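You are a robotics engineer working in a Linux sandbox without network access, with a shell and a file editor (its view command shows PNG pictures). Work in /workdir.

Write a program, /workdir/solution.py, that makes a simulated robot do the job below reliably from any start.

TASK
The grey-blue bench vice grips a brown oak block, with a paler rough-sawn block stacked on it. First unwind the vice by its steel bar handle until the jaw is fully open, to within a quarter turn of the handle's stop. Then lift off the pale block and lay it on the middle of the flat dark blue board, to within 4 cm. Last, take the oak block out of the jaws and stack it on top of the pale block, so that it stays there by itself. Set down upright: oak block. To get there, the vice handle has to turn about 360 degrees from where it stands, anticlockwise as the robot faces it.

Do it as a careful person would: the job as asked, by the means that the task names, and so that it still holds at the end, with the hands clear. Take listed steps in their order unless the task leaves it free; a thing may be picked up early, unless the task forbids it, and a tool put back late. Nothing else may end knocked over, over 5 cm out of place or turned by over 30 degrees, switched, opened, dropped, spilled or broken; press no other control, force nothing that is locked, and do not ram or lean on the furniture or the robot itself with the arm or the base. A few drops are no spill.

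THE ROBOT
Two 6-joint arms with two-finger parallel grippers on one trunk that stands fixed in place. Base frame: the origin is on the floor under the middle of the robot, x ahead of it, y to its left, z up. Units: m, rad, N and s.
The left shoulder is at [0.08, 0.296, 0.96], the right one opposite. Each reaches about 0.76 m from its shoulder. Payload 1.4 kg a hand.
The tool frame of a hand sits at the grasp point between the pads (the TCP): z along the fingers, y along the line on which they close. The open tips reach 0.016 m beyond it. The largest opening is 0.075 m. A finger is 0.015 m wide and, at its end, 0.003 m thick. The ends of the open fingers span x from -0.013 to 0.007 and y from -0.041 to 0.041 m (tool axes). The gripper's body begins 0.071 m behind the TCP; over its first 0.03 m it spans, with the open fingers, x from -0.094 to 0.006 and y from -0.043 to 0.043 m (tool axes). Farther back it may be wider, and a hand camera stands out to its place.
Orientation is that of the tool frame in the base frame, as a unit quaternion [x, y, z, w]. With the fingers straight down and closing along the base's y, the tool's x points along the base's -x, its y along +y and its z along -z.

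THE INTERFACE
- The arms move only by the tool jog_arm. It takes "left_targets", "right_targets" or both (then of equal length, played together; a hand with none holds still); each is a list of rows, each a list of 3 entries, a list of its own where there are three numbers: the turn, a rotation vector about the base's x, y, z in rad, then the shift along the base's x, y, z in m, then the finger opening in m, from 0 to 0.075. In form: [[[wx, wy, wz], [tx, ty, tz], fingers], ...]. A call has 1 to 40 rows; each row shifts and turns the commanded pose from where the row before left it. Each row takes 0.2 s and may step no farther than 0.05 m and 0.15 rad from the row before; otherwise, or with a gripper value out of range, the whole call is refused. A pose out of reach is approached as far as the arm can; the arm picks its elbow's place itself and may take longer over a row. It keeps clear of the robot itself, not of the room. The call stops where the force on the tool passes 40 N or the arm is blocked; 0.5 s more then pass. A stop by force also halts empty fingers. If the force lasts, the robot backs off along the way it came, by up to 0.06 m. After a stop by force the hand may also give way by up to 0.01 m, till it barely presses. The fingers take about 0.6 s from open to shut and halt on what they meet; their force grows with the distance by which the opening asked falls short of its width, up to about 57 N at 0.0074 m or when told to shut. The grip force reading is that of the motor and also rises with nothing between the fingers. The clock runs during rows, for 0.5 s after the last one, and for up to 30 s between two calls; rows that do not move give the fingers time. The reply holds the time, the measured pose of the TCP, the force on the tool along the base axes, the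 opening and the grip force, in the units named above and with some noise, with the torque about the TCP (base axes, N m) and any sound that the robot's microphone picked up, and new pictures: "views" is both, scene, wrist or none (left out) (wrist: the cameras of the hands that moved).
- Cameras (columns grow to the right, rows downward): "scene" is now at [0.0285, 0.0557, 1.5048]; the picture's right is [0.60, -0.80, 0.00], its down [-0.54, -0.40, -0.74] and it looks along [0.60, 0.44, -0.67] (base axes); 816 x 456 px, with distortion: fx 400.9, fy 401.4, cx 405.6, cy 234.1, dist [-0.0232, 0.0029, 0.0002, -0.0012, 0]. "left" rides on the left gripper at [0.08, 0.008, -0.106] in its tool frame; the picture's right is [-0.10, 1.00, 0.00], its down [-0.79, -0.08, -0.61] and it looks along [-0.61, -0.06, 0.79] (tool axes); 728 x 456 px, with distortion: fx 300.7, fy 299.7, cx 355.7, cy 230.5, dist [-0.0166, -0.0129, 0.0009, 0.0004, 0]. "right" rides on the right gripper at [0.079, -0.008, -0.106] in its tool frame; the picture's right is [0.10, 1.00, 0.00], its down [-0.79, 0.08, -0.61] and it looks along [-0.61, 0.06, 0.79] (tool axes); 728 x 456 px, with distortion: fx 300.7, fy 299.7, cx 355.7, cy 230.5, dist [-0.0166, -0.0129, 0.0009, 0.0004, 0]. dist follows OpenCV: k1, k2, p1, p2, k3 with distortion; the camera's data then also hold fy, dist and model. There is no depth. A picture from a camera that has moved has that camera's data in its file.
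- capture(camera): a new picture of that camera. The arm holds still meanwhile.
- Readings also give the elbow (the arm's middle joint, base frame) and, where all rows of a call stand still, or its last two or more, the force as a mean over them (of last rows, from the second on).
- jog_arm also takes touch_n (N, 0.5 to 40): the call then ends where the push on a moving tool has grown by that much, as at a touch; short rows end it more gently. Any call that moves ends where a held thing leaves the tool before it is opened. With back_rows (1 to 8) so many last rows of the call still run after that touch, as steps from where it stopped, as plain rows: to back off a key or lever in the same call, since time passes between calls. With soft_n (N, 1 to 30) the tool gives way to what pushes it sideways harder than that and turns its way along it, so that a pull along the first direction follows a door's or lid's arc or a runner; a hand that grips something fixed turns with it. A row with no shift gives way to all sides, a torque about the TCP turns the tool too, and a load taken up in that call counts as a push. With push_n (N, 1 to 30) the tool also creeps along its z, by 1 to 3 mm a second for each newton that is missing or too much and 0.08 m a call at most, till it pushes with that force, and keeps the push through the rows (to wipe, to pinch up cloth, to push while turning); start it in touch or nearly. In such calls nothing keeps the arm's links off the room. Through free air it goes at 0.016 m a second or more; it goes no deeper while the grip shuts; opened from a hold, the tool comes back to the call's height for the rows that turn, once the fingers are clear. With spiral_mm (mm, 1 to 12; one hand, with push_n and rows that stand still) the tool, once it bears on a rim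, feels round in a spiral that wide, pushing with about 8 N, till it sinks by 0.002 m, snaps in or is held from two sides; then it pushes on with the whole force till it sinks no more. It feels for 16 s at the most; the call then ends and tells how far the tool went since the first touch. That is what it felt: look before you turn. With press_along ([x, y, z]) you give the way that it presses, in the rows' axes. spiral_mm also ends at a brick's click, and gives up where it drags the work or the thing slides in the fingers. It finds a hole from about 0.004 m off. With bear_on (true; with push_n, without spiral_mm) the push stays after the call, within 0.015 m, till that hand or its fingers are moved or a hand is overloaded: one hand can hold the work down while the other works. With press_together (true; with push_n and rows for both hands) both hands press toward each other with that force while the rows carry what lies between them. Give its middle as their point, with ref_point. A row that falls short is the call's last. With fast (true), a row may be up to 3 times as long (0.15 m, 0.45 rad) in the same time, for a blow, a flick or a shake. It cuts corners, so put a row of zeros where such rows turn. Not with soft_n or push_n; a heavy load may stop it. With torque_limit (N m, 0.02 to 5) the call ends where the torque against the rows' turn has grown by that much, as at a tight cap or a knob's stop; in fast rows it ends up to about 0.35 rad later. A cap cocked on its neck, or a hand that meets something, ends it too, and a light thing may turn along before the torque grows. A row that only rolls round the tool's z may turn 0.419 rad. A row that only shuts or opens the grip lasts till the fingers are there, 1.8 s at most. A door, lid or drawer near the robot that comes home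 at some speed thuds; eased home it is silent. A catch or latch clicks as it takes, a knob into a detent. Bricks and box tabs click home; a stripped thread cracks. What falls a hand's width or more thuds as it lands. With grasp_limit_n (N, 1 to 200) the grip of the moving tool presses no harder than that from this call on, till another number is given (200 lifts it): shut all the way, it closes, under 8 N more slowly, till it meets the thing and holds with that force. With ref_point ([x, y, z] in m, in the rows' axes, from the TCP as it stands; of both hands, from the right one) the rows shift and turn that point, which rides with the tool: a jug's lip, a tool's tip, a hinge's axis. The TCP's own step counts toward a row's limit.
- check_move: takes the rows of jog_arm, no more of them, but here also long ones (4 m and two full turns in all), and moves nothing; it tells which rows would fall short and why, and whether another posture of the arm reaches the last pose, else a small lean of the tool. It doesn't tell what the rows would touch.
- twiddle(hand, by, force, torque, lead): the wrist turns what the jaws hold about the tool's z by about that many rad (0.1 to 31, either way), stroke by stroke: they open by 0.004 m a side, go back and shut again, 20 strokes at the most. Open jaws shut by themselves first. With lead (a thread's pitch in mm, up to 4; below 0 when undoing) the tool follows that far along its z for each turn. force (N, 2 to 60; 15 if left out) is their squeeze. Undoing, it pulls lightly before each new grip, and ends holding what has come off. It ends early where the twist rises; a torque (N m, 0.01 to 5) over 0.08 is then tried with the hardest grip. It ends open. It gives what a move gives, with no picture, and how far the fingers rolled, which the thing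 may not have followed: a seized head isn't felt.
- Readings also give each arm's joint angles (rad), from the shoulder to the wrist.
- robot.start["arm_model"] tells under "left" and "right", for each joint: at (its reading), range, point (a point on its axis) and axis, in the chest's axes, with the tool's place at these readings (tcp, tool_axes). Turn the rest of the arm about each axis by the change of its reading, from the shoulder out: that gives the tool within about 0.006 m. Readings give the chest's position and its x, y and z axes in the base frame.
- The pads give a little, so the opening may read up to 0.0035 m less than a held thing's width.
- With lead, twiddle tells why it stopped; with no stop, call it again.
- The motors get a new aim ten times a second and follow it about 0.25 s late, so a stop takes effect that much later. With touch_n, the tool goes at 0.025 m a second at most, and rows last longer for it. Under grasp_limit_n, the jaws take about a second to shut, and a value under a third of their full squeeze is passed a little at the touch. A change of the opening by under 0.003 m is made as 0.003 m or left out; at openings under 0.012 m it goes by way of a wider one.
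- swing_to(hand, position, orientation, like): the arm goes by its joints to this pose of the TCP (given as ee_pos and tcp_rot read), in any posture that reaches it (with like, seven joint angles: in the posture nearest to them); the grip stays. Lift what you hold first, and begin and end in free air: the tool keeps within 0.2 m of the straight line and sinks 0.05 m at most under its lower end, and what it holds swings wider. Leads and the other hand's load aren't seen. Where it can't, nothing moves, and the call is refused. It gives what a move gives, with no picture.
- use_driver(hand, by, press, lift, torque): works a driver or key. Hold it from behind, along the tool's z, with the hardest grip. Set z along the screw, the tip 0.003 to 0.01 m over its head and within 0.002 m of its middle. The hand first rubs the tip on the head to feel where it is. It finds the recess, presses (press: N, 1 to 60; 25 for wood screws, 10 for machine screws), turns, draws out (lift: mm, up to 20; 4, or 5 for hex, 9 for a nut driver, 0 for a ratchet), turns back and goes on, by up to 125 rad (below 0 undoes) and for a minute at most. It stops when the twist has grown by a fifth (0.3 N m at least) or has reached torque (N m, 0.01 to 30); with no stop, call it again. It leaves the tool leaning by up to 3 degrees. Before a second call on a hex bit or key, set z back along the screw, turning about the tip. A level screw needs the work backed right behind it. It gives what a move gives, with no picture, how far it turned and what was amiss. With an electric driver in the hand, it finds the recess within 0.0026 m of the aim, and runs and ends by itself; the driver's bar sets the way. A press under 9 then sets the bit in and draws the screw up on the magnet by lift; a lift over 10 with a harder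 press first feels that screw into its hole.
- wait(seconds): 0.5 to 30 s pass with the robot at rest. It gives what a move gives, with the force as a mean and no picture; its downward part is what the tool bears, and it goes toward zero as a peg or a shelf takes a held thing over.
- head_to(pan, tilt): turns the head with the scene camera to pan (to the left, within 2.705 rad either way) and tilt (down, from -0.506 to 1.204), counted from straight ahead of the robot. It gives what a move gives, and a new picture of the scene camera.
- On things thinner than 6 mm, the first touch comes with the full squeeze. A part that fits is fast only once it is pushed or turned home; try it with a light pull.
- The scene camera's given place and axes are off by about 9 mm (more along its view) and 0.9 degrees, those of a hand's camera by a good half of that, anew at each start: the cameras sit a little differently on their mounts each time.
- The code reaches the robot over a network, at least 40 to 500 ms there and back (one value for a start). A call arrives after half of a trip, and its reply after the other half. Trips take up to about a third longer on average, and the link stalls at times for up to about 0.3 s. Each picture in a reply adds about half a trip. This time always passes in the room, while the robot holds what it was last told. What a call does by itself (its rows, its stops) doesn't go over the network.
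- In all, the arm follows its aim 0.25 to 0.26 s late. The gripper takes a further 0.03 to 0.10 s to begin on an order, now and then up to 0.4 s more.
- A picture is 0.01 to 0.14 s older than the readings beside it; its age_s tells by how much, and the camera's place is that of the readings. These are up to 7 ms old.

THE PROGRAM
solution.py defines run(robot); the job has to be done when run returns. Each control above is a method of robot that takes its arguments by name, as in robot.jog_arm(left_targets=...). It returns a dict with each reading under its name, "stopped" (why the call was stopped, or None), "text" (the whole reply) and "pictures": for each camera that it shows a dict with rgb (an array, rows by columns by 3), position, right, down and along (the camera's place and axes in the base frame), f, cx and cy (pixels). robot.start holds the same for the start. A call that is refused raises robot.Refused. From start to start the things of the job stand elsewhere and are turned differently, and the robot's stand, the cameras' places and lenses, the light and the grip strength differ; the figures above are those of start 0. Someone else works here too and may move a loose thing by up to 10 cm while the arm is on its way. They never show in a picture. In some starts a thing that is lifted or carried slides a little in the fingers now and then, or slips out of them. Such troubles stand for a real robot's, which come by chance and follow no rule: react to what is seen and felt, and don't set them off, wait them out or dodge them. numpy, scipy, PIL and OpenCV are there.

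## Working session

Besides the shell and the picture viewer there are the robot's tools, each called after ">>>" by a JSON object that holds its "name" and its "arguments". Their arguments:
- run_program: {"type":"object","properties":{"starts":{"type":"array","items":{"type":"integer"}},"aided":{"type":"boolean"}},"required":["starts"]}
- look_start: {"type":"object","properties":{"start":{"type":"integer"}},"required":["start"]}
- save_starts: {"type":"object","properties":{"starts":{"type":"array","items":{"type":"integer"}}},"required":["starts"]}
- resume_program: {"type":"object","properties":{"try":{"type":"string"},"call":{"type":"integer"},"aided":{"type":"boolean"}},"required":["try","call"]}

Start 0 reads:
time_s: 0.0
left_ee_pos: [0.2993, 0.2439, 0.8846]
left_tcp_rot: [-0.001, 1.0, -0.004, 0.001]
left_ft_force: [-0.2, 0.2, 0.2]
left_moment: [-0.05, 0.0, 0.0]
left_width: 0.075
left_grasp_force: 0.1
left_joint angles: [0.19, 0.133, 0.0, 2.072, 0.934, 1.564, 0.192]
left_elbow: [0.1139, 0.2901, 1.222]
right_ee_pos: [0.3968, -0.3, 0.8844]
right_tcp_rot: [-0.004, 1.0, -0.003, 0.001]
right_ft_force: [-1.0, -0.2, 0.5]
right_moment: [-0.01, 0.01, 0.03]
right_width: 0.075
right_grasp_force: 0.0
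right_joint angles: [0.005, 0.466, 0.0, 1.63, 1.044, 1.578, -0.003]
right_elbow: [0.1991, -0.2991, 1.1959]
chest position: [0.0, -0.0001, 0.9602]
chest axes: [[1.0, 0.0, 0.0], [0.0, 1.0, 0.0], [0.0, 0.0, 1.0]]
head pan, tilt: [0.642, 0.733]
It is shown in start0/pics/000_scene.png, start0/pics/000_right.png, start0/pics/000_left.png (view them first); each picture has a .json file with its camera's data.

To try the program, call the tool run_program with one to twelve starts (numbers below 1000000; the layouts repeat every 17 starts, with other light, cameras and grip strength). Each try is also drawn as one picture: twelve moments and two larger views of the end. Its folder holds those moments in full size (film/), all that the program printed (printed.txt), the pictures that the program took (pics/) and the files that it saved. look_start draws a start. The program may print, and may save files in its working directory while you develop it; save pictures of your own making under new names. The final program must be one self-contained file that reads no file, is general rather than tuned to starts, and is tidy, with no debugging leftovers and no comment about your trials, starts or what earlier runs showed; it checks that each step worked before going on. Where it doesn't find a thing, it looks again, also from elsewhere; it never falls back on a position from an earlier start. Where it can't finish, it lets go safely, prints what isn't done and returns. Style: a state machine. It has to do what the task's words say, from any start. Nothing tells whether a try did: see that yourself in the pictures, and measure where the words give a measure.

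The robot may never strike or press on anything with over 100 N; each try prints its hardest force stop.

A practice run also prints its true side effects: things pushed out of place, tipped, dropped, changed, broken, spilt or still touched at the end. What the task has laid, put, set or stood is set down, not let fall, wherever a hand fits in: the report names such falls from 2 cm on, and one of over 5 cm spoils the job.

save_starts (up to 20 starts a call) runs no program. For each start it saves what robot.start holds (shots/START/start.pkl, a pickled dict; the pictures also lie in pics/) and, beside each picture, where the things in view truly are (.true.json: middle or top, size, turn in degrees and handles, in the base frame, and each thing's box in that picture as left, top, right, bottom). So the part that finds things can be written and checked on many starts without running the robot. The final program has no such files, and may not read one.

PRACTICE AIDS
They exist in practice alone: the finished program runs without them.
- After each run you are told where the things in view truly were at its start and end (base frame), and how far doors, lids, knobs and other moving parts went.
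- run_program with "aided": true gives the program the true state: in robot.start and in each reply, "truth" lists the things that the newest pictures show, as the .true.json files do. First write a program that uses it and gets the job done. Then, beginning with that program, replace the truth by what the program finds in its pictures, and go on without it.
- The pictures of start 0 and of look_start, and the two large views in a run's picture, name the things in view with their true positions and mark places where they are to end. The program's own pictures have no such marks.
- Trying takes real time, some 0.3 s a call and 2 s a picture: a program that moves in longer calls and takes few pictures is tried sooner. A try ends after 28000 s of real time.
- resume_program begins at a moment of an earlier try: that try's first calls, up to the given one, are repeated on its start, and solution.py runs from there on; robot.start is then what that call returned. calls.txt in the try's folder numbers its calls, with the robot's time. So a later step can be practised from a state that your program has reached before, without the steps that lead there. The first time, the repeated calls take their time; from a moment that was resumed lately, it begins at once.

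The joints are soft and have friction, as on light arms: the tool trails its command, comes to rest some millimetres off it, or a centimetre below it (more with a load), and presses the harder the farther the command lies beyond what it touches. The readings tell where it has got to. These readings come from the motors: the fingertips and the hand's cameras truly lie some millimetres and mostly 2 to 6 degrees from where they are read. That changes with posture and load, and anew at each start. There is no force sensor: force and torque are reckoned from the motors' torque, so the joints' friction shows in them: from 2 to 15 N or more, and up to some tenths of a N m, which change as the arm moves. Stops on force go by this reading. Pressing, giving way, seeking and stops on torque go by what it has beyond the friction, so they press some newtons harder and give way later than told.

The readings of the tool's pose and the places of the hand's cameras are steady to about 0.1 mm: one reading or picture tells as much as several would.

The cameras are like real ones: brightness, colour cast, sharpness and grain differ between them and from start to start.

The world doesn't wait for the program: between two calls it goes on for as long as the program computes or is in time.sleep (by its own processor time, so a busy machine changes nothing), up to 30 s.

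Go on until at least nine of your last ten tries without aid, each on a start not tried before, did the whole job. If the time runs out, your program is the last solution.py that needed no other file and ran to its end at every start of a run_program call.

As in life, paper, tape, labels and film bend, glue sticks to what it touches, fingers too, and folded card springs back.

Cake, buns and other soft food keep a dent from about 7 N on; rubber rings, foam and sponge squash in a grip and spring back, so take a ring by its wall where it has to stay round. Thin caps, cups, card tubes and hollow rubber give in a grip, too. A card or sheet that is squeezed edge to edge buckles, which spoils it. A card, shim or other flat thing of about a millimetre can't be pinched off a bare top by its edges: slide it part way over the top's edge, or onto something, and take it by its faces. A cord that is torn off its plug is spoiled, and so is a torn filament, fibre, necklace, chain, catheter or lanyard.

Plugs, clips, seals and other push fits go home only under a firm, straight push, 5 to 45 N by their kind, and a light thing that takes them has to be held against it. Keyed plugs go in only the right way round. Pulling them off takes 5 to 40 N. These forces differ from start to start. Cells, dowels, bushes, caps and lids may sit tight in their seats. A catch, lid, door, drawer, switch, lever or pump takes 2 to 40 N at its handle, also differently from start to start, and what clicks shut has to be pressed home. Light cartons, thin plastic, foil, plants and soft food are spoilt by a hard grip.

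```bash
cd /workdir; ls -laR . | head -50; for f in start0/pics/*.json; do echo $f; cat $f; echo; done; nproc; free -g; python3 -V; pip list 2>/dev/null
```

```text
.:
total 16
drwxr-xr-x  4 agent agent 4096 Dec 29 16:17 .
drwxr-xr-x 22 root  root  4096 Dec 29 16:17 ..
drwxr-xr-x  2 agent agent 4096 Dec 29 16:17 pics
drwxr-xr-x  3 agent agent 4096 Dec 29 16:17 start0

./pics:
total 8
drwxr-xr-x 2 agent agent 4096 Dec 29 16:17 .
drwxr-xr-x 4 agent agent 4096 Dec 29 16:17 ..

./start0:
total 12
drwxr-xr-x 3 agent agent 4096 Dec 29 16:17 .
drwxr-xr-x 4 agent agent 4096 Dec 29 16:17 ..
drwxr-xr-x 2 agent agent 4096 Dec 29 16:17 pics

./start0/pics:
total 1452
drwxr-xr-x 2 agent agent   4096 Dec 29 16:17 .
drwxr-xr-x 3 agent agent   4096 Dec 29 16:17 ..
-rw-r--r-- 1 agent agent    278 Jan  1  1970 000_left.json
-rw-r--r-- 1 agent agent 449242 Jan  1  1970 000_left.png
-rw-r--r-- 1 agent agent    277 Jan  1  1970 000_right.json
-rw-r--r-- 1 agent agent 482666 Jan  1  1970 000_right.png
-rw-r--r-- 1 agent agent    276 Jan  1  1970 000_scene.json
-rw-r--r-- 1 agent agent 530335 Jan  1  1970 000_scene.png
start0/pics/000_left.json
{"position": [0.2196, 0.2519, 0.9907], "right": [0.0966, 0.9953, -0.0061], "down": [0.7854, -0.0724, 0.6147], "along": [0.6114, -0.0642, -0.7888], "f": 300.7, "cx": 355.7, "cy": 230.5, "fy": 299.7, "dist": [-0.0166, -0.0129, 0.0009, 0.0004, 0], "model": "radial", "age_s": 0.05}
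start0/pics/000_right.json
{"position": [0.3168, -0.308, 0.9913], "right": [-0.1054, 0.9945, -0.0061], "down": [0.7853, 0.087, 0.6129], "along": [0.6101, 0.0598, -0.7901], "f": 300.7, "cx": 355.7, "cy": 230.5, "fy": 299.7, "dist": [-0.0166, -0.0129, 0.0009, 0.0004, 0], "model": "radial", "age_s": 0.034}
start0/pics/000_scene.json
{"position": [0.0285, 0.0557, 1.5048], "right": [0.5986, -0.801, 0.0], "down": [-0.5362, -0.4007, -0.7429], "along": [0.5951, 0.4447, -0.6694], "f": 400.9, "cx": 405.6, "cy": 234.1, "fy": 401.4, "dist": [-0.0232, 0.0029, 0.0002, -0.0012, 0], "model": "radial", "age_s": 0.034}
2
               total        used        free      shared  buff/cache   available
Mem:               3           0           3           0           0           3
Swap:              0           0           0
Python 3.13.15
```

View /workdir/start0/pics/000_scene.png

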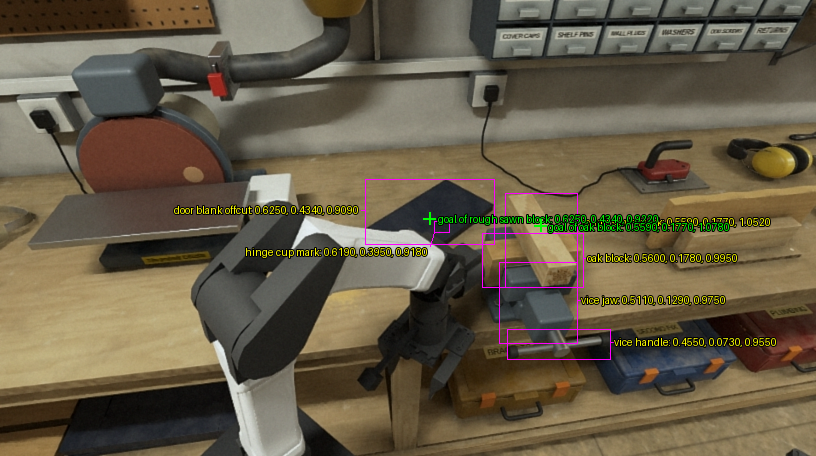

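View /workdir/start0/pics/000_left.png

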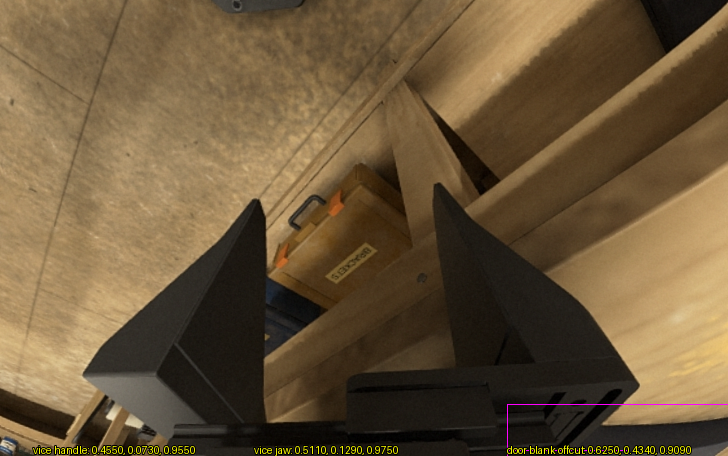

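View /workdir/start0/pics/000_right.png

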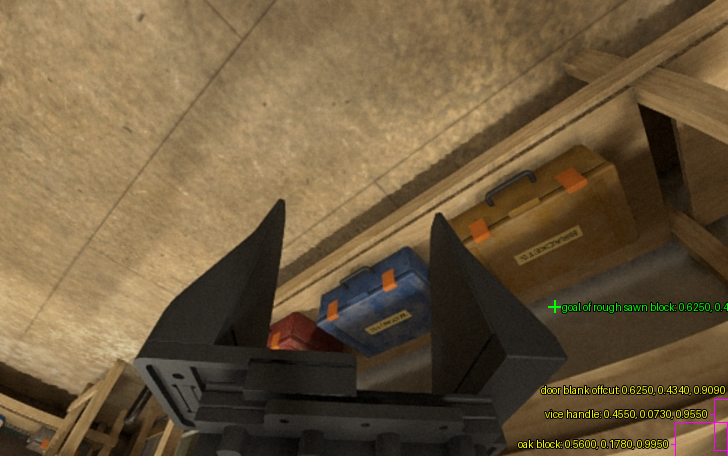

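>>> {"name": "save_starts", "arguments": {"starts": [0,1,2,3,4,5,6,7,8,9,10,11,12,13,14,15,16,17,18,19]}}

```text
shots/0: start.pkl, pics/000_scene.true.json, pics/000_right.true.json, pics/000_left.true.json
shots/1: start.pkl, pics/000_scene.true.json, pics/000_right.true.json, pics/000_left.true.json
shots/2: start.pkl, pics/000_scene.true.json, pics/000_right.true.json, pics/000_left.true.json
shots/3: start.pkl, pics/000_scene.true.json, pics/000_right.true.json, pics/000_left.true.json
shots/4: start.pkl, pics/000_scene.true.json, pics/000_right.true.json, pics/000_left.true.json
shots/5: start.pkl, pics/000_scene.true.json, pics/000_right.true.json, pics/000_left.true.json
shots/6: start.pkl, pics/000_scene.true.json, pics/000_right.true.json, pics/000_left.true.json
shots/7: start.pkl, pics/000_scene.true.json, pics/000_right.true.json, pics/000_left.true.json
shots/8: start.pkl, pics/000_scene.true.json, pics/000_right.true.json, pics/000_left.true.json
shots/9: start.pkl, pics/000_scene.true.json, pics/000_right.true.json, pics/000_left.true.json
shots/10: start.pkl, pics/000_scene.true.json, pics/000_right.true.json, pics/000_left.true.json
shots/11: start.pkl, pics/000_scene.true.json, pics/000_right.true.json, pics/000_left.true.json
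shots/12: start.pkl, pics/000_scene.true.json, pics/000_right.true.json, pics/000_left.true.json
shots/13: start.pkl, pics/000_scene.true.json, pics/000_right.true.json, pics/000_left.true.json
shots/14: start.pkl, pics/000_scene.true.json, pics/000_right.true.json, pics/000_left.true.json
shots/15: start.pkl, pics/000_scene.true.json, pics/000_right.true.json, pics/000_left.true.json
shots/16: start.pkl, pics/000_scene.true.json, pics/000_right.true.json, pics/000_left.true.json
shots/17: start.pkl, pics/000_scene.true.json, pics/000_right.true.json, pics/000_left.true.json
shots/18: start.pkl, pics/000_scene.true.json, pics/000_right.true.json, pics/000_left.true.json
shots/19: start.pkl, pics/000_scene.true.json, pics/000_right.true.json, pics/000_left.true.json
```

```bash
cd /workdir; ls -R shots/0; cat shots/0/pics/000_scene.true.json; echo; python3 -c "
import pickle, numpy as np
s=pickle.load(open('shots/0/start.pkl','rb'))
def show(d,ind=0):
    for k,v in d.items():
        if isinstance(v,dict): print(' '*ind+k+':'); show(v,ind+2)
        elif isinstance(v,np.ndarray): print(' '*ind+k, v.shape, v.dtype)
        else: print(' '*ind+k, repr(v))
show(s)
import cv2, scipy; print(cv2.__version__, scipy.__version__, np.__version__)
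"
```

```text
shots/0:
pics
start.pkl

shots/0/pics:
000_left.json
000_left.png
000_left.true.json
000_right.json
000_right.png
000_right.true.json
000_scene.json
000_scene.png
000_scene.true.json
{"time_s": 0.0, "things": [{"name": "vice handle", "centre": [0.455, 0.073, 0.955], "handles": [[0.488, 0.037, 0.955]], "moves": "turns", "axis": [0.71, 0.71, 0.0], "pivot": [0.469, 0.087, 0.955], "now": 360.2, "shut_open": [0.0, 2000.0], "box": [507, 329, 610, 359]}, {"name": "rough sawn block", "centre": [0.559, 0.177, 1.052], "size": [0.045, 0.18, 0.045], "yaw": 135.0, "tilt": 0, "foot_top_z": [1.03, 1.075], "box": [505, 193, 577, 287]}, {"name": "door blank offcut", "centre": [0.625, 0.434, 0.909], "size": [0.3, 0.15, 0.019], "yaw": 172.0, "tilt": 0, "foot_top_z": [0.9, 0.919], "box": [365, 179, 494, 244]}, {"name": "oak block", "centre": [0.56, 0.178, 0.995], "size": [0.16, 0.045, 0.07], "yaw": 135.0, "tilt": 0, "foot_top_z": [0.96, 1.03], "box": [482, 233, 583, 287]}, {"name": "vice jaw", "centre": [0.511, 0.129, 0.975], "moves": "slides", "axis": [0.71, 0.71, 0.0], "now": 0.009, "shut_open": [0.0, 0.05], "box": [499, 262, 577, 343]}, {"name": "hinge cup mark", "centre": [0.619, 0.395, 0.918], "moves": "slides", "axis": [0.0, 0.0, -1.0], "now": 0.0, "shut_open": [0.0, 0.012], "box": [434, 221, 449, 232]}]}
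stopped None
text 'time_s: 0.0\nleft_ee_pos: [0.2993, 0.2439, 0.8846]\nleft_tcp_rot: [-0.001, 1.0, -0.004, 0.001]\nleft_ft_force: [-0.2, 0.2, 0.2]\nleft_moment: [-0.05, 0.0, 0.0]\nleft_width: 0.075\nleft_grasp_force: 0.1\nleft_joint angles: [0.19, 0.133, 0.0, 2.072, 0.934, 1.564, 0.192]\nleft_elbow: [0.1139, 0.2901, 1.222]\nright_ee_pos: [0.3968, -0.3, 0.8844]\nright_tcp_rot: [-0.004, 1.0, -0.003, 0.001]\nright_ft_force: [-1.0, -0.2, 0.5]\nright_moment: [-0.01, 0.01, 0.03]\nright_width: 0.075\nright_grasp_force: 0.0\nright_joint angles: [0.005, 0.466, 0.0, 1.63, 1.044, 1.578, -0.003]\nright_elbow: [0.1991, -0.2991, 1.1959]\nchest position: [0.0, -0.0001, 0.9602]\nchest axes: [[1.0, 0.0, 0.0], [0.0, 1.0, 0.0], [0.0, 0.0, 1.0]]\nhead pan, tilt: [0.642, 0.733]'
time_s 0.0
left_ee_pos [0.2993, 0.2439, 0.8846]
left_tcp_rot [-0.001, 1.0, -0.004, 0.001]
left_ft_force [-0.2, 0.2, 0.2]
left_moment [-0.05, 0.0, 0.0]
left_width 0.075
left_grasp_force 0.1
left_joint angles [0.19, 0.133, 0.0, 2.072, 0.934, 1.564, 0.192]
left_elbow [0.1139, 0.2901, 1.222]
right_ee_pos [0.3968, -0.3, 0.8844]
right_tcp_rot [-0.004, 1.0, -0.003, 0.001]
right_ft_force [-1.0, -0.2, 0.5]
right_moment [-0.01, 0.01, 0.03]
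right_width 0.075
right_grasp_force 0.0
right_joint angles [0.005, 0.466, 0.0, 1.63, 1.044, 1.578, -0.003]
right_elbow [0.1991, -0.2991, 1.1959]
chest position [0.0, -0.0001, 0.9602]
chest axes [[1.0, 0.0, 0.0], [0.0, 1.0, 0.0], [0.0, 0.0, 1.0]]
head pan, tilt [0.642, 0.733]
pictures:
  scene:
    position (3,) float64
    right (3,) float64
    down (3,) float64
    along (3,) float64
    f 400.9
    cx 405.6
    cy 234.1
    fy 401.4
    dist (5,) float64
    model 'radial'
    age_s 0.034
    rgb (456, 816, 3) uint8
  right:
    position (3,) float64
    right (3,) float64
    down (3,) float64
    along (3,) float64
    f 300.7
    cx 355.7
    cy 230.5
    fy 299.7
    dist (5,) float64
    model 'radial'
    age_s 0.034
    rgb (456, 728, 3) uint8
  left:
    position (3,) float64
    right (3,) float64
    down (3,) float64
    along (3,) float64
    f 300.7
    cx 355.7
    cy 230.5
    fy 299.7
    dist (5,) float64
    model 'radial'
    age_s 0.05
    rgb (456, 728, 3) uint8
arm_model:
  left:
    at [0.19094, 0.13282, 0.0, 2.07153, 0.93393, 1.56399, 0.19234]
    range [[-2.58309, 3.01942], [-1.53589, 2.05949], [0.0, 0.0], [0.03491, 3.05433], [-1.53589, 1.53589], [0.03491, 3.10669], [-2.05949, 2.05949]]
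    point [[0.06, 0.3, -0.0409], [0.0796, 0.2962, 0.0], [0.0796, 0.2962, 0.0], [0.114, 0.2895, 0.2617], [0.3427, 0.2453, 0.165], [0.3817, 0.2378, 0.0911], [0.343, 0.245, 0.0557]]
    axis [[0.0, 0.0, -1.0], [0.1898, 0.9818, 0.0], [0.0, 0.0, 0.0], [0.1898, 0.9818, 0.0], [0.1898, 0.9818, 0.0], [0.9818, -0.1898, 0.0033], [-0.0019, 0.0073, 1.0]]
    slides [False, False, False, False, False, False, False]
    tcp [0.2993, 0.244, -0.0754]
    tool_axes [[-1.0, -0.0013, -0.0019], [-0.0013, 1.0, -0.0073], [0.0019, -0.0073, -1.0]]
  right:
    at [0.00436, 0.466, 0.0, 1.63049, 1.04423, 1.57778, -0.00401]
    range [[-2.58309, 3.01942], [-1.53589, 2.05949], [0.0, 0.0], [0.03491, 3.05433], [-1.53589, 1.53589], [0.03491, 3.10669], [-2.05949, 2.05949]]
    point [[0.06, -0.3, -0.0409], [0.08, -0.2999, 0.0], [0.08, -0.2999, 0.0], [0.1986, -0.2994, 0.2358], [0.4406, -0.2983, 0.1648], [0.4802, -0.2982, 0.0909], [0.4408, -0.2986, 0.0555]]
    axis [[0.0, 0.0, 1.0], [-0.0044, 1.0, 0.0], [0.0, 0.0, 0.0], [-0.0044, 1.0, 0.0], [-0.0044, 1.0, 0.0], [-1.0, -0.0044, -0.001], [0.001, -0.007, -1.0]]
    slides [False, False, False, False, False, False, False]
    tcp [0.3969, -0.2999, -0.0755]
    tool_axes [[-1.0, -0.0084, -0.001], [-0.0084, 0.9999, -0.007], [0.001, -0.007, -1.0]]
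4.12.0 1.16.1 2.3.5
```

```bash
cd /workdir; cat > /tmp/tab.py <<'E'
import json,pickle,numpy as np
from PIL import Image
for i in range(20):
    t=json.load(open(f'shots/{i}/pics/000_scene.true.json'))['things']
    s=pickle.load(open(f'shots/{i}/start.pkl','rb'))
    print('==',i,s['left_ee_pos'],s['right_ee_pos'],s['head pan, tilt'],s['chest position'], s['pictures']['scene']['rgb'].shape, s['pictures']['scene']['f'],s['pictures']['left']['f'])
    for x in t:
        print('   ',{k:v for k,v in x.items() if k not in('box','moves')})
for k in range(0,20,6):
    W=Image.new('RGB',(816*2,456*3))
    for j,i in enumerate(range(k,min(k+6,20))):
        s=pickle.load(open(f'shots/{i}/start.pkl','rb'))
        W.paste(Image.fromarray(s['pictures']['scene']['rgb']),((j%2)*816,(j//2)*456))
    W.save(f'/tmp/m{k}.png')
E
python3 /tmp/tab.py
```

```text
== 0 [0.2993, 0.2439, 0.8846] [0.3968, -0.3, 0.8844] [0.642, 0.733] [0.0, -0.0001, 0.9602] (456, 816, 3) 400.9 300.7
    {'name': 'vice handle', 'centre': [0.455, 0.073, 0.955], 'handles': [[0.488, 0.037, 0.955]], 'axis': [0.71, 0.71, 0.0], 'pivot': [0.469, 0.087, 0.955], 'now': 360.2, 'shut_open': [0.0, 2000.0]}
    {'name': 'rough sawn block', 'centre': [0.559, 0.177, 1.052], 'size': [0.045, 0.18, 0.045], 'yaw': 135.0, 'tilt': 0, 'foot_top_z': [1.03, 1.075]}
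    {'name': 'door blank offcut', 'centre': [0.625, 0.434, 0.909], 'size': [0.3, 0.15, 0.019], 'yaw': 172.0, 'tilt': 0, 'foot_top_z': [0.9, 0.919]}
    {'name': 'oak block', 'centre': [0.56, 0.178, 0.995], 'size': [0.16, 0.045, 0.07], 'yaw': 135.0, 'tilt': 0, 'foot_top_z': [0.96, 1.03]}
    {'name': 'vice jaw', 'centre': [0.511, 0.129, 0.975], 'axis': [0.71, 0.71, 0.0], 'now': 0.009, 'shut_open': [0.0, 0.05]}
    {'name': 'hinge cup mark', 'centre': [0.619, 0.395, 0.918], 'axis': [0.0, 0.0, -1.0], 'now': 0.0, 'shut_open': [0.0, 0.012]}
== 1 [0.3002, 0.2423, 0.8853] [0.3972, -0.3028, 0.8844] [0.552, 0.745] [-0.0001, 0.0001, 0.9599] (456, 816, 3) 343.5 300.7
    {'name': 'vice handle', 'centre': [0.49, 0.037, 0.955], 'handles': [[0.523, 0.001, 0.955]], 'axis': [0.71, 0.71, 0.0], 'pivot': [0.504, 0.052, 0.955], 'now': 360.2, 'shut_open': [0.0, 2000.0]}
    {'name': 'rough sawn block', 'centre': [0.594, 0.142, 1.052], 'size': [0.045, 0.18, 0.045], 'yaw': 135.0, 'tilt': 0, 'foot_top_z': [1.03, 1.075]}
    {'name': 'door blank offcut', 'centre': [0.649, 0.505, 0.909], 'size': [0.3, 0.15, 0.019], 'yaw': -145.0, 'tilt': 0, 'foot_top_z': [0.9, 0.919]}
    {'name': 'oak block', 'centre': [0.595, 0.142, 0.995], 'size': [0.16, 0.045, 0.07], 'yaw': 135.0, 'tilt': 0, 'foot_top_z': [0.96, 1.03]}
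    {'name': 'vice jaw', 'centre': [0.546, 0.094, 0.975], 'axis': [0.71, 0.71, 0.0], 'now': 0.009, 'shut_open': [0.0, 0.05]}
    {'name': 'hinge cup mark', 'centre': [0.672, 0.472, 0.918], 'axis': [0.0, 0.0, -1.0], 'now': 0.0, 'shut_open': [0.0, 0.012]}
== 2 [0.3001, 0.2439, 0.8849] [0.3962, -0.3024, 0.8844] [0.264, 0.63] [-0.0002, 0.0, 0.9598] (456, 816, 3) 348.9 300.7
    {'name': 'vice handle', 'centre': [0.49, 0.037, 0.955], 'handles': [[0.523, 0.001, 0.955]], 'axis': [0.71, 0.71, 0.0], 'pivot': [0.504, 0.052, 0.955], 'now': 360.2, 'shut_open': [0.0, 2000.0]}
    {'name': 'rough sawn block', 'centre': [0.594, 0.142, 1.052], 'size': [0.045, 0.18, 0.045], 'yaw': 135.0, 'tilt': 0, 'foot_top_z': [1.03, 1.075]}
    {'name': 'door blank offcut', 'centre': [0.626, 0.433, 0.909], 'size': [0.3, 0.15, 0.019], 'yaw': 96.0, 'tilt': 0, 'foot_top_z': [0.9, 0.919]}
    {'name': 'oak block', 'centre': [0.595, 0.142, 0.995], 'size': [0.16, 0.045, 0.07], 'yaw': 135.0, 'tilt': 0, 'foot_top_z': [0.96, 1.03]}
    {'name': 'vice jaw', 'centre': [0.546, 0.094, 0.975], 'axis': [0.71, 0.71, 0.0], 'now': 0.009, 'shut_open': [0.0, 0.05]}
    {'name': 'hinge cup mark', 'centre': [0.587, 0.429, 0.918], 'axis': [0.0, 0.0, -1.0], 'now': 0.0, 'shut_open': [0.0, 0.012]}
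    {'name': 'disc sander stop button', 'centre': [0.426, 0.618, 0.955], 'handles': [[0.423, 0.615, 0.955]], 'axis': [0.71, 0.71, 0.0], 'now': -0.0, 'shut_open': [0.0, 0.003]}
== 3 [0.3054, 0.3014, 0.8857] [0.3971, -0.2976, 0.8841] [0.19, 0.681] [-0.0001, 0.0, 0.96] (456, 816, 3) 299.1 300.7
    {'name': 'vice handle', 'centre': [0.631, -0.033, 0.955], 'handles': [[0.665, -0.069, 0.955]], 'axis': [0.71, 0.71, 0.0], 'pivot': [0.646, -0.019, 0.955], 'now': 360.2, 'shut_open': [0.0, 2000.0]}
    {'name': 'rough sawn block', 'centre': [0.736, 0.071, 1.052], 'size': [0.045, 0.18, 0.045], 'yaw': 135.0, 'tilt': 0, 'foot_top_z': [1.03, 1.075]}
    {'name': 'door blank offcut', 'centre': [0.669, 0.406, 0.909], 'size': [0.3, 0.15, 0.019], 'yaw': -163.0, 'tilt': 0, 'foot_top_z': [0.9, 0.919]}
    {'name': 'oak block', 'centre': [0.736, 0.072, 0.995], 'size': [0.16, 0.045, 0.07], 'yaw': 135.0, 'tilt': 0, 'foot_top_z': [0.96, 1.03]}
    {'name': 'disc sander stop button', 'centre': [0.567, 0.547, 0.955], 'handles': [[0.564, 0.544, 0.955]], 'axis': [0.71, 0.71, 0.0], 'now': -0.0, 'shut_open': [0.0, 0.003]}
    {'name': 'disc sander start button', 'centre': [0.542, 0.573, 0.955], 'handles': [[0.539, 0.57, 0.955]], 'axis': [0.71, 0.71, 0.0], 'now': -0.0, 'shut_open': [0.0, 0.003]}
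    {'name': 'hinge cup mark', 'centre': [0.68, 0.368, 0.918], 'axis': [0.0, 0.0, -1.0], 'now': 0.0, 'shut_open': [0.0, 0.012]}
    {'name': 'vice jaw', 'centre': [0.688, 0.023, 0.975], 'axis': [0.71, 0.71, 0.0], 'now': 0.009, 'shut_open': [0.0, 0.05]}
== 4 [0.3006, 0.2443, 0.8849] [0.3969, -0.297, 0.8842] [-0.105, 0.897] [-0.0001, -0.0001, 0.96] (456, 816, 3) 295.9 300.7
    {'name': 'vice handle', 'centre': [0.631, -0.104, 0.955], 'handles': [[0.665, -0.14, 0.955]], 'axis': [0.71, 0.71, 0.0], 'pivot': [0.646, -0.09, 0.955], 'now': 360.2, 'shut_open': [0.0, 2000.0]}
    {'name': 'rough sawn block', 'centre': [0.736, 0.0, 1.052], 'size': [0.045, 0.18, 0.045], 'yaw': 135.0, 'tilt': 0, 'foot_top_z': [1.03, 1.075]}
    {'name': 'door blank offcut', 'centre': [0.729, 0.268, 0.909], 'size': [0.3, 0.15, 0.019], 'yaw': 6.0, 'tilt': 0, 'foot_top_z': [0.9, 0.919]}
    {'name': 'oak block', 'centre': [0.736, 0.001, 0.995], 'size': [0.16, 0.045, 0.07], 'yaw': 135.0, 'tilt': 0, 'foot_top_z': [0.96, 1.03]}
    {'name': 'disc sander start button', 'centre': [0.542, 0.502, 0.955], 'handles': [[0.539, 0.499, 0.955]], 'axis': [0.71, 0.71, 0.0], 'now': -0.0, 'shut_open': [0.0, 0.003]}
    {'name': 'disc sander stop button', 'centre': [0.567, 0.477, 0.955], 'handles': [[0.564, 0.474, 0.955]], 'axis': [0.71, 0.71, 0.0], 'now': -0.0, 'shut_open': [0.0, 0.003]}
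    {'name': 'vice jaw', 'centre': [0.688, -0.048, 0.975], 'axis': [0.71, 0.71, 0.0], 'now': 0.009, 'shut_open': [0.0, 0.05]}
    {'name': 'hinge cup mark', 'centre': [0.725, 0.308, 0.918], 'axis': [0.0, 0.0, -1.0], 'now': 0.0, 'shut_open': [0.0, 0.012]}
== 5 [0.2991, 0.2446, 0.8846] [0.3942, -0.3003, 0.8846] [0.518, 0.939] [-0.0002, -0.0002, 0.9599] (456, 816, 3) 374.4 300.7
    {'name': 'vice handle', 'centre': [0.49, 0.037, 0.955], 'handles': [[0.523, 0.001, 0.955]], 'axis': [0.71, 0.71, 0.0], 'pivot': [0.504, 0.052, 0.955], 'now': 360.2, 'shut_open': [0.0, 2000.0]}
    {'name': 'rough sawn block', 'centre': [0.594, 0.142, 1.052], 'size': [0.045, 0.18, 0.045], 'yaw': 135.0, 'tilt': 0, 'foot_top_z': [1.03, 1.075]}
    {'name': 'door blank offcut', 'centre': [0.701, 0.49, 0.909], 'size': [0.3, 0.15, 0.019], 'yaw': 149.0, 'tilt': 0, 'foot_top_z': [0.9, 0.919]}
    {'name': 'oak block', 'centre': [0.595, 0.142, 0.995], 'size': [0.16, 0.045, 0.07], 'yaw': 135.0, 'tilt': 0, 'foot_top_z': [0.96, 1.03]}
    {'name': 'vice jaw', 'centre': [0.546, 0.094, 0.975], 'axis': [0.71, 0.71, 0.0], 'now': 0.009, 'shut_open': [0.0, 0.05]}
    {'name': 'hinge cup mark', 'centre': [0.68, 0.456, 0.918], 'axis': [0.0, 0.0, -1.0], 'now': 0.0, 'shut_open': [0.0, 0.012]}
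== 6 [0.3993, 0.3, 0.8858] [0.399, -0.301, 0.8844] [-0.33, 0.979] [-0.0, -0.0, 0.9601] (456, 816, 3) 296.1 300.7
    {'name': 'vice handle', 'centre': [0.473, -0.02, 0.955], 'handles': [[0.471, -0.069, 0.955]], 'axis': [1.0, 0.0, 0.0], 'pivot': [0.493, -0.02, 0.955], 'now': 360.2, 'shut_open': [0.0, 2000.0]}
    {'name': 'rough sawn block', 'centre': [0.62, -0.02, 1.052], 'size': [0.045, 0.18, 0.045], 'yaw': 90.0, 'tilt': 0, 'foot_top_z': [1.03, 1.075]}
    {'name': 'door blank offcut', 'centre': [0.835, 0.219, 0.909], 'size': [0.3, 0.15, 0.019], 'yaw': 54.0, 'tilt': 0, 'foot_top_z': [0.9, 0.919]}
    {'name': 'oak block', 'centre': [0.622, -0.02, 0.995], 'size': [0.16, 0.045, 0.07], 'yaw': 90.0, 'tilt': 0, 'foot_top_z': [0.96, 1.03]}
    {'name': 'vice jaw', 'centre': [0.553, -0.02, 0.975], 'axis': [1.0, 0.0, 0.0], 'now': 0.009, 'shut_open': [0.0, 0.05]}
    {'name': 'shelf with loose edging', 'centre': [0.7, -0.52, 0.972], 'size': [0.36, 0.018, 0.12], 'yaw': -90.0, 'tilt': 0, 'foot_top_z': [0.912, 1.032]}
    {'name': 'hinge cup mark', 'centre': [0.803, 0.243, 0.918], 'axis': [0.0, 0.0, -1.0], 'now': 0.0, 'shut_open': [0.0, 0.012]}
== 7 [0.2365, 0.4631, 1.0346] [0.3975, -0.3027, 0.8844] [0.272, 0.846] [0.0002, -0.0002, 0.9601] (456, 816, 3) 374.4 300.7
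    {'name': 'vice handle', 'centre': [0.419, 0.179, 0.955], 'handles': [[0.453, 0.143, 0.955]], 'axis': [0.71, 0.71, 0.0], 'pivot': [0.433, 0.193, 0.955], 'now': 360.2, 'shut_open': [0.0, 2000.0]}
    {'name': 'rough sawn block', 'centre': [0.523, 0.283, 1.052], 'size': [0.045, 0.18, 0.045], 'yaw': 135.0, 'tilt': 0, 'foot_top_z': [1.03, 1.075]}
    {'name': 'door blank offcut', 'centre': [0.595, 0.653, 0.909], 'size': [0.3, 0.15, 0.019], 'yaw': 32.0, 'tilt': 0, 'foot_top_z': [0.9, 0.919]}
    {'name': 'oak block', 'centre': [0.524, 0.284, 0.995], 'size': [0.16, 0.045, 0.07], 'yaw': 135.0, 'tilt': 0, 'foot_top_z': [0.96, 1.03]}
    {'name': 'disc sander stop button', 'centre': [0.355, 0.759, 0.955], 'handles': [[0.352, 0.757, 0.955]], 'axis': [0.71, 0.71, 0.0], 'now': -0.0, 'shut_open': [0.0, 0.003]}
    {'name': 'vice jaw', 'centre': [0.476, 0.235, 0.975], 'axis': [0.71, 0.71, 0.0], 'now': 0.009, 'shut_open': [0.0, 0.05]}
    {'name': 'disc sander start button', 'centre': [0.33, 0.785, 0.955], 'handles': [[0.327, 0.782, 0.955]], 'axis': [0.71, 0.71, 0.0], 'now': -0.0, 'shut_open': [0.0, 0.003]}
    {'name': 'hinge cup mark', 'centre': [0.574, 0.687, 0.918], 'axis': [0.0, 0.0, -1.0], 'now': 0.0, 'shut_open': [0.0, 0.012]}
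== 8 [0.3065, 0.3, 0.8848] [0.3961, -0.2997, 0.8844] [0.276, 0.646] [0.0001, 0.0, 0.9601] (456, 816, 3) 355.6 300.7
    {'name': 'vice handle', 'centre': [0.561, 0.037, 0.955], 'handles': [[0.594, 0.001, 0.955]], 'axis': [0.71, 0.71, 0.0], 'pivot': [0.575, 0.052, 0.955], 'now': 360.2, 'shut_open': [0.0, 2000.0]}
    {'name': 'rough sawn block', 'centre': [0.665, 0.142, 1.052], 'size': [0.045, 0.18, 0.045], 'yaw': 135.0, 'tilt': 0, 'foot_top_z': [1.03, 1.075]}
    {'name': 'door blank offcut', 'centre': [0.658, 0.511, 0.909], 'size': [0.3, 0.15, 0.019], 'yaw': 123.0, 'tilt': 0, 'foot_top_z': [0.9, 0.919]}
    {'name': 'oak block', 'centre': [0.666, 0.142, 0.995], 'size': [0.16, 0.045, 0.07], 'yaw': 135.0, 'tilt': 0, 'foot_top_z': [0.96, 1.03]}
    {'name': 'hinge cup mark', 'centre': [0.624, 0.489, 0.918], 'axis': [0.0, 0.0, -1.0], 'now': 0.0, 'shut_open': [0.0, 0.012]}
    {'name': 'disc sander stop button', 'centre': [0.496, 0.618, 0.955], 'handles': [[0.494, 0.615, 0.955]], 'axis': [0.71, 0.71, 0.0], 'now': -0.0, 'shut_open': [0.0, 0.003]}
    {'name': 'vice jaw', 'centre': [0.617, 0.094, 0.975], 'axis': [0.71, 0.71, 0.0], 'now': 0.009, 'shut_open': [0.0, 0.05]}
    {'name': 'disc sander start button', 'centre': [0.471, 0.643, 0.955], 'handles': [[0.468, 0.641, 0.955]], 'axis': [0.71, 0.71, 0.0], 'now': -0.0, 'shut_open': [0.0, 0.003]}
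== 9 [0.2376, 0.4618, 1.0345] [0.3978, -0.3028, 0.8846] [0.7, 0.707] [0.0001, 0.0, 0.9599] (456, 816, 3) 302.5 300.7
    {'name': 'vice handle', 'centre': [0.419, 0.179, 0.955], 'handles': [[0.453, 0.143, 0.955]], 'axis': [0.71, 0.71, 0.0], 'pivot': [0.433, 0.193, 0.955], 'now': 360.2, 'shut_open': [0.0, 2000.0]}
    {'name': 'rough sawn block', 'centre': [0.523, 0.283, 1.052], 'size': [0.045, 0.18, 0.045], 'yaw': 135.0, 'tilt': 0, 'foot_top_z': [1.03, 1.075]}
    {'name': 'door blank offcut', 'centre': [0.648, 0.615, 0.909], 'size': [0.3, 0.15, 0.019], 'yaw': -64.0, 'tilt': 0, 'foot_top_z': [0.9, 0.919]}
    {'name': 'oak block', 'centre': [0.524, 0.284, 0.995], 'size': [0.16, 0.045, 0.07], 'yaw': 135.0, 'tilt': 0, 'foot_top_z': [0.96, 1.03]}
    {'name': 'disc sander stop button', 'centre': [0.355, 0.759, 0.955], 'handles': [[0.352, 0.757, 0.955]], 'axis': [0.71, 0.71, 0.0], 'now': -0.0, 'shut_open': [0.0, 0.003]}
    {'name': 'vice jaw', 'centre': [0.476, 0.235, 0.975], 'axis': [0.71, 0.71, 0.0], 'now': 0.009, 'shut_open': [0.0, 0.05]}
    {'name': 'disc sander start button', 'centre': [0.33, 0.785, 0.955], 'handles': [[0.327, 0.782, 0.955]], 'axis': [0.71, 0.71, 0.0], 'now': -0.0, 'shut_open': [0.0, 0.003]}
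== 10 [0.3021, 0.2437, 0.8865] [0.3976, -0.3027, 0.8844] [-0.066, 0.593] [0.0001, 0.0002, 0.9601] (456, 816, 3) 296.6 300.7
    {'name': 'vice handle', 'centre': [0.561, -0.033, 0.955], 'handles': [[0.594, -0.069, 0.955]], 'axis': [0.71, 0.71, 0.0], 'pivot': [0.575, -0.019, 0.955], 'now': 360.2, 'shut_open': [0.0, 2000.0]}
    {'name': 'rough sawn block', 'centre': [0.665, 0.071, 1.052], 'size': [0.045, 0.18, 0.045], 'yaw': 135.0, 'tilt': 0, 'foot_top_z': [1.03, 1.075]}
    {'name': 'door blank offcut', 'centre': [0.73, 0.411, 0.909], 'size': [0.3, 0.15, 0.019], 'yaw': 13.0, 'tilt': 0, 'foot_top_z': [0.9, 0.919]}
    {'name': 'oak block', 'centre': [0.666, 0.072, 0.995], 'size': [0.16, 0.045, 0.07], 'yaw': 135.0, 'tilt': 0, 'foot_top_z': [0.96, 1.03]}
    {'name': 'disc sander stop button', 'centre': [0.496, 0.547, 0.955], 'handles': [[0.494, 0.544, 0.955]], 'axis': [0.71, 0.71, 0.0], 'now': -0.0, 'shut_open': [0.0, 0.003]}
    {'name': 'disc sander start button', 'centre': [0.471, 0.573, 0.955], 'handles': [[0.468, 0.57, 0.955]], 'axis': [0.71, 0.71, 0.0], 'now': -0.0, 'shut_open': [0.0, 0.003]}
    {'name': 'vice jaw', 'centre': [0.617, 0.023, 0.975], 'axis': [0.71, 0.71, 0.0], 'now': 0.009, 'shut_open': [0.0, 0.05]}
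== 11 [0.308, 0.2977, 0.8844] [0.3945, -0.3, 0.8843] [0.524, 0.916] [0.0001, -0.0002, 0.9601] (456, 816, 3) 328.1 300.7
    {'name': 'vice handle', 'centre': [0.561, 0.037, 0.955], 'handles': [[0.594, 0.001, 0.955]], 'axis': [0.71, 0.71, 0.0], 'pivot': [0.575, 0.052, 0.955], 'now': 360.2, 'shut_open': [0.0, 2000.0]}
    {'name': 'rough sawn block', 'centre': [0.665, 0.142, 1.052], 'size': [0.045, 0.18, 0.045], 'yaw': 135.0, 'tilt': 0, 'foot_top_z': [1.03, 1.075]}
    {'name': 'door blank offcut', 'centre': [0.641, 0.419, 0.909], 'size': [0.3, 0.15, 0.019], 'yaw': -164.0, 'tilt': 0, 'foot_top_z': [0.9, 0.919]}
    {'name': 'oak block', 'centre': [0.666, 0.142, 0.995], 'size': [0.16, 0.045, 0.07], 'yaw': 135.0, 'tilt': 0, 'foot_top_z': [0.96, 1.03]}
    {'name': 'hinge cup mark', 'centre': [0.652, 0.38, 0.918], 'axis': [0.0, 0.0, -1.0], 'now': 0.0, 'shut_open': [0.0, 0.012]}
    {'name': 'disc sander stop button', 'centre': [0.496, 0.618, 0.955], 'handles': [[0.494, 0.615, 0.955]], 'axis': [0.71, 0.71, 0.0], 'now': -0.0, 'shut_open': [0.0, 0.003]}
    {'name': 'vice jaw', 'centre': [0.617, 0.094, 0.975], 'axis': [0.71, 0.71, 0.0], 'now': 0.009, 'shut_open': [0.0, 0.05]}
== 12 [0.2385, 0.4619, 1.0342] [0.3979, -0.3027, 0.8844] [0.895, 0.974] [0.0, -0.0001, 0.9599] (456, 816, 3) 306.2 300.7
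    {'name': 'vice handle', 'centre': [0.349, 0.179, 0.955], 'handles': [[0.382, 0.143, 0.955]], 'axis': [0.71, 0.71, 0.0], 'pivot': [0.363, 0.193, 0.955], 'now': 360.2, 'shut_open': [0.0, 2000.0]}
    {'name': 'rough sawn block', 'centre': [0.453, 0.283, 1.052], 'size': [0.045, 0.18, 0.045], 'yaw': 135.0, 'tilt': 0, 'foot_top_z': [1.03, 1.075]}
    {'name': 'door blank offcut', 'centre': [0.58, 0.61, 0.909], 'size': [0.3, 0.15, 0.019], 'yaw': -120.0, 'tilt': 0, 'foot_top_z': [0.9, 0.919]}
    {'name': 'oak block', 'centre': [0.454, 0.284, 0.995], 'size': [0.16, 0.045, 0.07], 'yaw': 135.0, 'tilt': 0, 'foot_top_z': [0.96, 1.03]}
    {'name': 'vice jaw', 'centre': [0.405, 0.235, 0.975], 'axis': [0.71, 0.71, 0.0], 'now': 0.009, 'shut_open': [0.0, 0.05]}
    {'name': 'disc sander stop button', 'centre': [0.284, 0.759, 0.955], 'handles': [[0.281, 0.757, 0.955]], 'axis': [0.71, 0.71, 0.0], 'now': -0.0, 'shut_open': [0.0, 0.003]}
    {'name': 'disc sander start button', 'centre': [0.259, 0.785, 0.955], 'handles': [[0.256, 0.782, 0.955]], 'axis': [0.71, 0.71, 0.0], 'now': -0.0, 'shut_open': [0.0, 0.003]}
    {'name': 'hinge cup mark', 'centre': [0.614, 0.589, 0.918], 'axis': [0.0, 0.0, -1.0], 'now': 0.0, 'shut_open': [0.0, 0.012]}
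== 13 [0.3062, 0.2982, 0.8854] [0.3984, -0.3026, 0.8846] [0.358, 0.791] [0.0002, 0.0001, 0.9599] (456, 816, 3) 388.1 300.7
    {'name': 'vice handle', 'centre': [0.49, 0.179, 0.955], 'handles': [[0.523, 0.143, 0.955]], 'axis': [0.71, 0.71, 0.0], 'pivot': [0.504, 0.193, 0.955], 'now': 360.2, 'shut_open': [0.0, 2000.0]}
    {'name': 'rough sawn block', 'centre': [0.594, 0.283, 1.052], 'size': [0.045, 0.18, 0.045], 'yaw': 135.0, 'tilt': 0, 'foot_top_z': [1.03, 1.075]}
    {'name': 'door blank offcut', 'centre': [0.556, 0.609, 0.909], 'size': [0.3, 0.15, 0.019], 'yaw': -29.0, 'tilt': 0, 'foot_top_z': [0.9, 0.919]}
    {'name': 'oak block', 'centre': [0.595, 0.284, 0.995], 'size': [0.16, 0.045, 0.07], 'yaw': 135.0, 'tilt': 0, 'foot_top_z': [0.96, 1.03]}
    {'name': 'vice jaw', 'centre': [0.546, 0.235, 0.975], 'axis': [0.71, 0.71, 0.0], 'now': 0.009, 'shut_open': [0.0, 0.05]}
    {'name': 'hinge cup mark', 'centre': [0.576, 0.644, 0.918], 'axis': [0.0, 0.0, -1.0], 'now': 0.0, 'shut_open': [0.0, 0.012]}
== 14 [0.307, 0.2986, 0.8852] [0.397, -0.3002, 0.8847] [0.291, 0.775] [0.0, -0.0, 0.9601] (456, 816, 3) 298.8 300.7
    {'name': 'vice handle', 'centre': [0.49, 0.108, 0.955], 'handles': [[0.523, 0.072, 0.955]], 'axis': [0.71, 0.71, 0.0], 'pivot': [0.504, 0.122, 0.955], 'now': 360.2, 'shut_open': [0.0, 2000.0]}
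    {'name': 'rough sawn block', 'centre': [0.594, 0.212, 1.052], 'size': [0.045, 0.18, 0.045], 'yaw': 135.0, 'tilt': 0, 'foot_top_z': [1.03, 1.075]}
    {'name': 'door blank offcut', 'centre': [0.641, 0.559, 0.909], 'size': [0.3, 0.15, 0.019], 'yaw': 179.0, 'tilt': 0, 'foot_top_z': [0.9, 0.919]}
    {'name': 'oak block', 'centre': [0.595, 0.213, 0.995], 'size': [0.16, 0.045, 0.07], 'yaw': 135.0, 'tilt': 0, 'foot_top_z': [0.96, 1.03]}
    {'name': 'vice jaw', 'centre': [0.546, 0.165, 0.975], 'axis': [0.71, 0.71, 0.0], 'now': 0.009, 'shut_open': [0.0, 0.05]}
    {'name': 'hinge cup mark', 'centre': [0.64, 0.519, 0.918], 'axis': [0.0, 0.0, -1.0], 'now': 0.0, 'shut_open': [0.0, 0.012]}
    {'name': 'disc sander stop button', 'centre': [0.426, 0.689, 0.955], 'handles': [[0.423, 0.686, 0.955]], 'axis': [0.71, 0.71, 0.0], 'now': -0.0, 'shut_open': [0.0, 0.003]}
== 15 [0.3012, 0.2436, 0.8854] [0.3976, -0.3006, 0.8844] [0.485, 0.817] [0.0001, -0.0001, 0.96] (456, 816, 3) 321.0 300.7
    {'name': 'vice handle', 'centre': [0.631, -0.104, 0.955], 'handles': [[0.665, -0.14, 0.955]], 'axis': [0.71, 0.71, 0.0], 'pivot': [0.646, -0.09, 0.955], 'now': 360.2, 'shut_open': [0.0, 2000.0]}
    {'name': 'rough sawn block', 'centre': [0.736, 0.0, 1.052], 'size': [0.045, 0.18, 0.045], 'yaw': 135.0, 'tilt': 0, 'foot_top_z': [1.03, 1.075]}
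    {'name': 'door blank offcut', 'centre': [0.749, 0.319, 0.909], 'size': [0.3, 0.15, 0.019], 'yaw': 115.0, 'tilt': 0, 'foot_top_z': [0.9, 0.919]}
    {'name': 'oak block', 'centre': [0.736, 0.001, 0.995], 'size': [0.16, 0.045, 0.07], 'yaw': 135.0, 'tilt': 0, 'foot_top_z': [0.96, 1.03]}
    {'name': 'disc sander start button', 'centre': [0.542, 0.502, 0.955], 'handles': [[0.539, 0.499, 0.955]], 'axis': [0.71, 0.71, 0.0], 'now': -0.0, 'shut_open': [0.0, 0.003]}
    {'name': 'disc sander stop button', 'centre': [0.567, 0.477, 0.955], 'handles': [[0.564, 0.474, 0.955]], 'axis': [0.71, 0.71, 0.0], 'now': -0.0, 'shut_open': [0.0, 0.003]}
    {'name': 'vice jaw', 'centre': [0.688, -0.048, 0.975], 'axis': [0.71, 0.71, 0.0], 'now': 0.009, 'shut_open': [0.0, 0.05]}
    {'name': 'hinge cup mark', 'centre': [0.712, 0.302, 0.918], 'axis': [0.0, 0.0, -1.0], 'now': 0.0, 'shut_open': [0.0, 0.012]}
== 16 [0.3058, 0.2978, 0.8847] [0.3938, -0.3013, 0.8845] [0.098, 0.749] [0.0001, 0.0001, 0.9599] (456, 816, 3) 387.0 300.7
    {'name': 'vice handle', 'centre': [0.49, 0.108, 0.955], 'handles': [[0.523, 0.072, 0.955]], 'axis': [0.71, 0.71, 0.0], 'pivot': [0.504, 0.122, 0.955], 'now': 360.2, 'shut_open': [0.0, 2000.0]}
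    {'name': 'rough sawn block', 'centre': [0.594, 0.212, 1.052], 'size': [0.045, 0.18, 0.045], 'yaw': 135.0, 'tilt': 0, 'foot_top_z': [1.03, 1.075]}
    {'name': 'door blank offcut', 'centre': [0.711, 0.482, 0.909], 'size': [0.3, 0.15, 0.019], 'yaw': 100.0, 'tilt': 0, 'foot_top_z': [0.9, 0.919]}
    {'name': 'oak block', 'centre': [0.595, 0.213, 0.995], 'size': [0.16, 0.045, 0.07], 'yaw': 135.0, 'tilt': 0, 'foot_top_z': [0.96, 1.03]}
    {'name': 'vice jaw', 'centre': [0.546, 0.165, 0.975], 'axis': [0.71, 0.71, 0.0], 'now': 0.009, 'shut_open': [0.0, 0.05]}
    {'name': 'hinge cup mark', 'centre': [0.672, 0.476, 0.918], 'axis': [0.0, 0.0, -1.0], 'now': 0.0, 'shut_open': [0.0, 0.012]}
    {'name': 'disc sander stop button', 'centre': [0.426, 0.689, 0.955], 'handles': [[0.423, 0.686, 0.955]], 'axis': [0.71, 0.71, 0.0], 'now': -0.0, 'shut_open': [0.0, 0.003]}
    {'name': 'disc sander start button', 'centre': [0.4, 0.714, 0.955], 'handles': [[0.397, 0.711, 0.955]], 'axis': [0.71, 0.71, 0.0], 'now': -0.0, 'shut_open': [0.0, 0.003]}
== 17 [0.2996, 0.2443, 0.8847] [0.3972, -0.303, 0.8843] [0.553, 0.939] [-0.0001, 0.0001, 0.96] (456, 816, 3) 365.5 300.7
    {'name': 'vice handle', 'centre': [0.455, 0.073, 0.955], 'handles': [[0.488, 0.037, 0.955]], 'axis': [0.71, 0.71, 0.0], 'pivot': [0.469, 0.087, 0.955], 'now': 360.2, 'shut_open': [0.0, 2000.0]}
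    {'name': 'rough sawn block', 'centre': [0.559, 0.177, 1.052], 'size': [0.045, 0.18, 0.045], 'yaw': 135.0, 'tilt': 0, 'foot_top_z': [1.03, 1.075]}
    {'name': 'door blank offcut', 'centre': [0.625, 0.434, 0.909], 'size': [0.3, 0.15, 0.019], 'yaw': 172.0, 'tilt': 0, 'foot_top_z': [0.9, 0.919]}
    {'name': 'oak block', 'centre': [0.56, 0.178, 0.995], 'size': [0.16, 0.045, 0.07], 'yaw': 135.0, 'tilt': 0, 'foot_top_z': [0.96, 1.03]}
    {'name': 'vice jaw', 'centre': [0.511, 0.129, 0.975], 'axis': [0.71, 0.71, 0.0], 'now': 0.009, 'shut_open': [0.0, 0.05]}
    {'name': 'hinge cup mark', 'centre': [0.619, 0.395, 0.918], 'axis': [0.0, 0.0, -1.0], 'now': 0.0, 'shut_open': [0.0, 0.012]}
== 18 [0.3005, 0.244, 0.8854] [0.3967, -0.3, 0.8847] [0.548, 0.62] [0.0002, 0.0001, 0.96] (456, 816, 3) 302.5 300.7
    {'name': 'vice handle', 'centre': [0.49, 0.037, 0.955], 'handles': [[0.523, 0.001, 0.955]], 'axis': [0.71, 0.71, 0.0], 'pivot': [0.504, 0.052, 0.955], 'now': 360.2, 'shut_open': [0.0, 2000.0]}
    {'name': 'rough sawn block', 'centre': [0.594, 0.142, 1.052], 'size': [0.045, 0.18, 0.045], 'yaw': 135.0, 'tilt': 0, 'foot_top_z': [1.03, 1.075]}
    {'name': 'door blank offcut', 'centre': [0.649, 0.505, 0.909], 'size': [0.3, 0.15, 0.019], 'yaw': -145.0, 'tilt': 0, 'foot_top_z': [0.9, 0.919]}
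    {'name': 'oak block', 'centre': [0.595, 0.142, 0.995], 'size': [0.16, 0.045, 0.07], 'yaw': 135.0, 'tilt': 0, 'foot_top_z': [0.96, 1.03]}
    {'name': 'vice jaw', 'centre': [0.546, 0.094, 0.975], 'axis': [0.71, 0.71, 0.0], 'now': 0.009, 'shut_open': [0.0, 0.05]}
    {'name': 'disc sander stop button', 'centre': [0.426, 0.618, 0.955], 'handles': [[0.423, 0.615, 0.955]], 'axis': [0.71, 0.71, 0.0], 'now': -0.0, 'shut_open': [0.0, 0.003]}
    {'name': 'hinge cup mark', 'centre': [0.672, 0.472, 0.918], 'axis': [0.0, 0.0, -1.0], 'now': 0.0, 'shut_open': [0.0, 0.012]}
== 19 [0.2997, 0.244, 0.8846] [0.3969, -0.3003, 0.8844] [0.401, 0.784] [0.0001, -0.0, 0.9601] (456, 816, 3) 323.0 300.7
    {'name': 'vice handle', 'centre': [0.49, 0.037, 0.955], 'handles': [[0.523, 0.001, 0.955]], 'axis': [0.71, 0.71, 0.0], 'pivot': [0.504, 0.052, 0.955], 'now': 360.2, 'shut_open': [0.0, 2000.0]}
    {'name': 'rough sawn block', 'centre': [0.594, 0.142, 1.052], 'size': [0.045, 0.18, 0.045], 'yaw': 135.0, 'tilt': 0, 'foot_top_z': [1.03, 1.075]}
    {'name': 'door blank offcut', 'centre': [0.626, 0.433, 0.909], 'size': [0.3, 0.15, 0.019], 'yaw': 96.0, 'tilt': 0, 'foot_top_z': [0.9, 0.919]}
    {'name': 'oak block', 'centre': [0.595, 0.142, 0.995], 'size': [0.16, 0.045, 0.07], 'yaw': 135.0, 'tilt': 0, 'foot_top_z': [0.96, 1.03]}
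    {'name': 'vice jaw', 'centre': [0.546, 0.094, 0.975], 'axis': [0.71, 0.71, 0.0], 'now': 0.009, 'shut_open': [0.0, 0.05]}
    {'name': 'hinge cup mark', 'centre': [0.587, 0.429, 0.918], 'axis': [0.0, 0.0, -1.0], 'now': 0.0, 'shut_open': [0.0, 0.012]}
```

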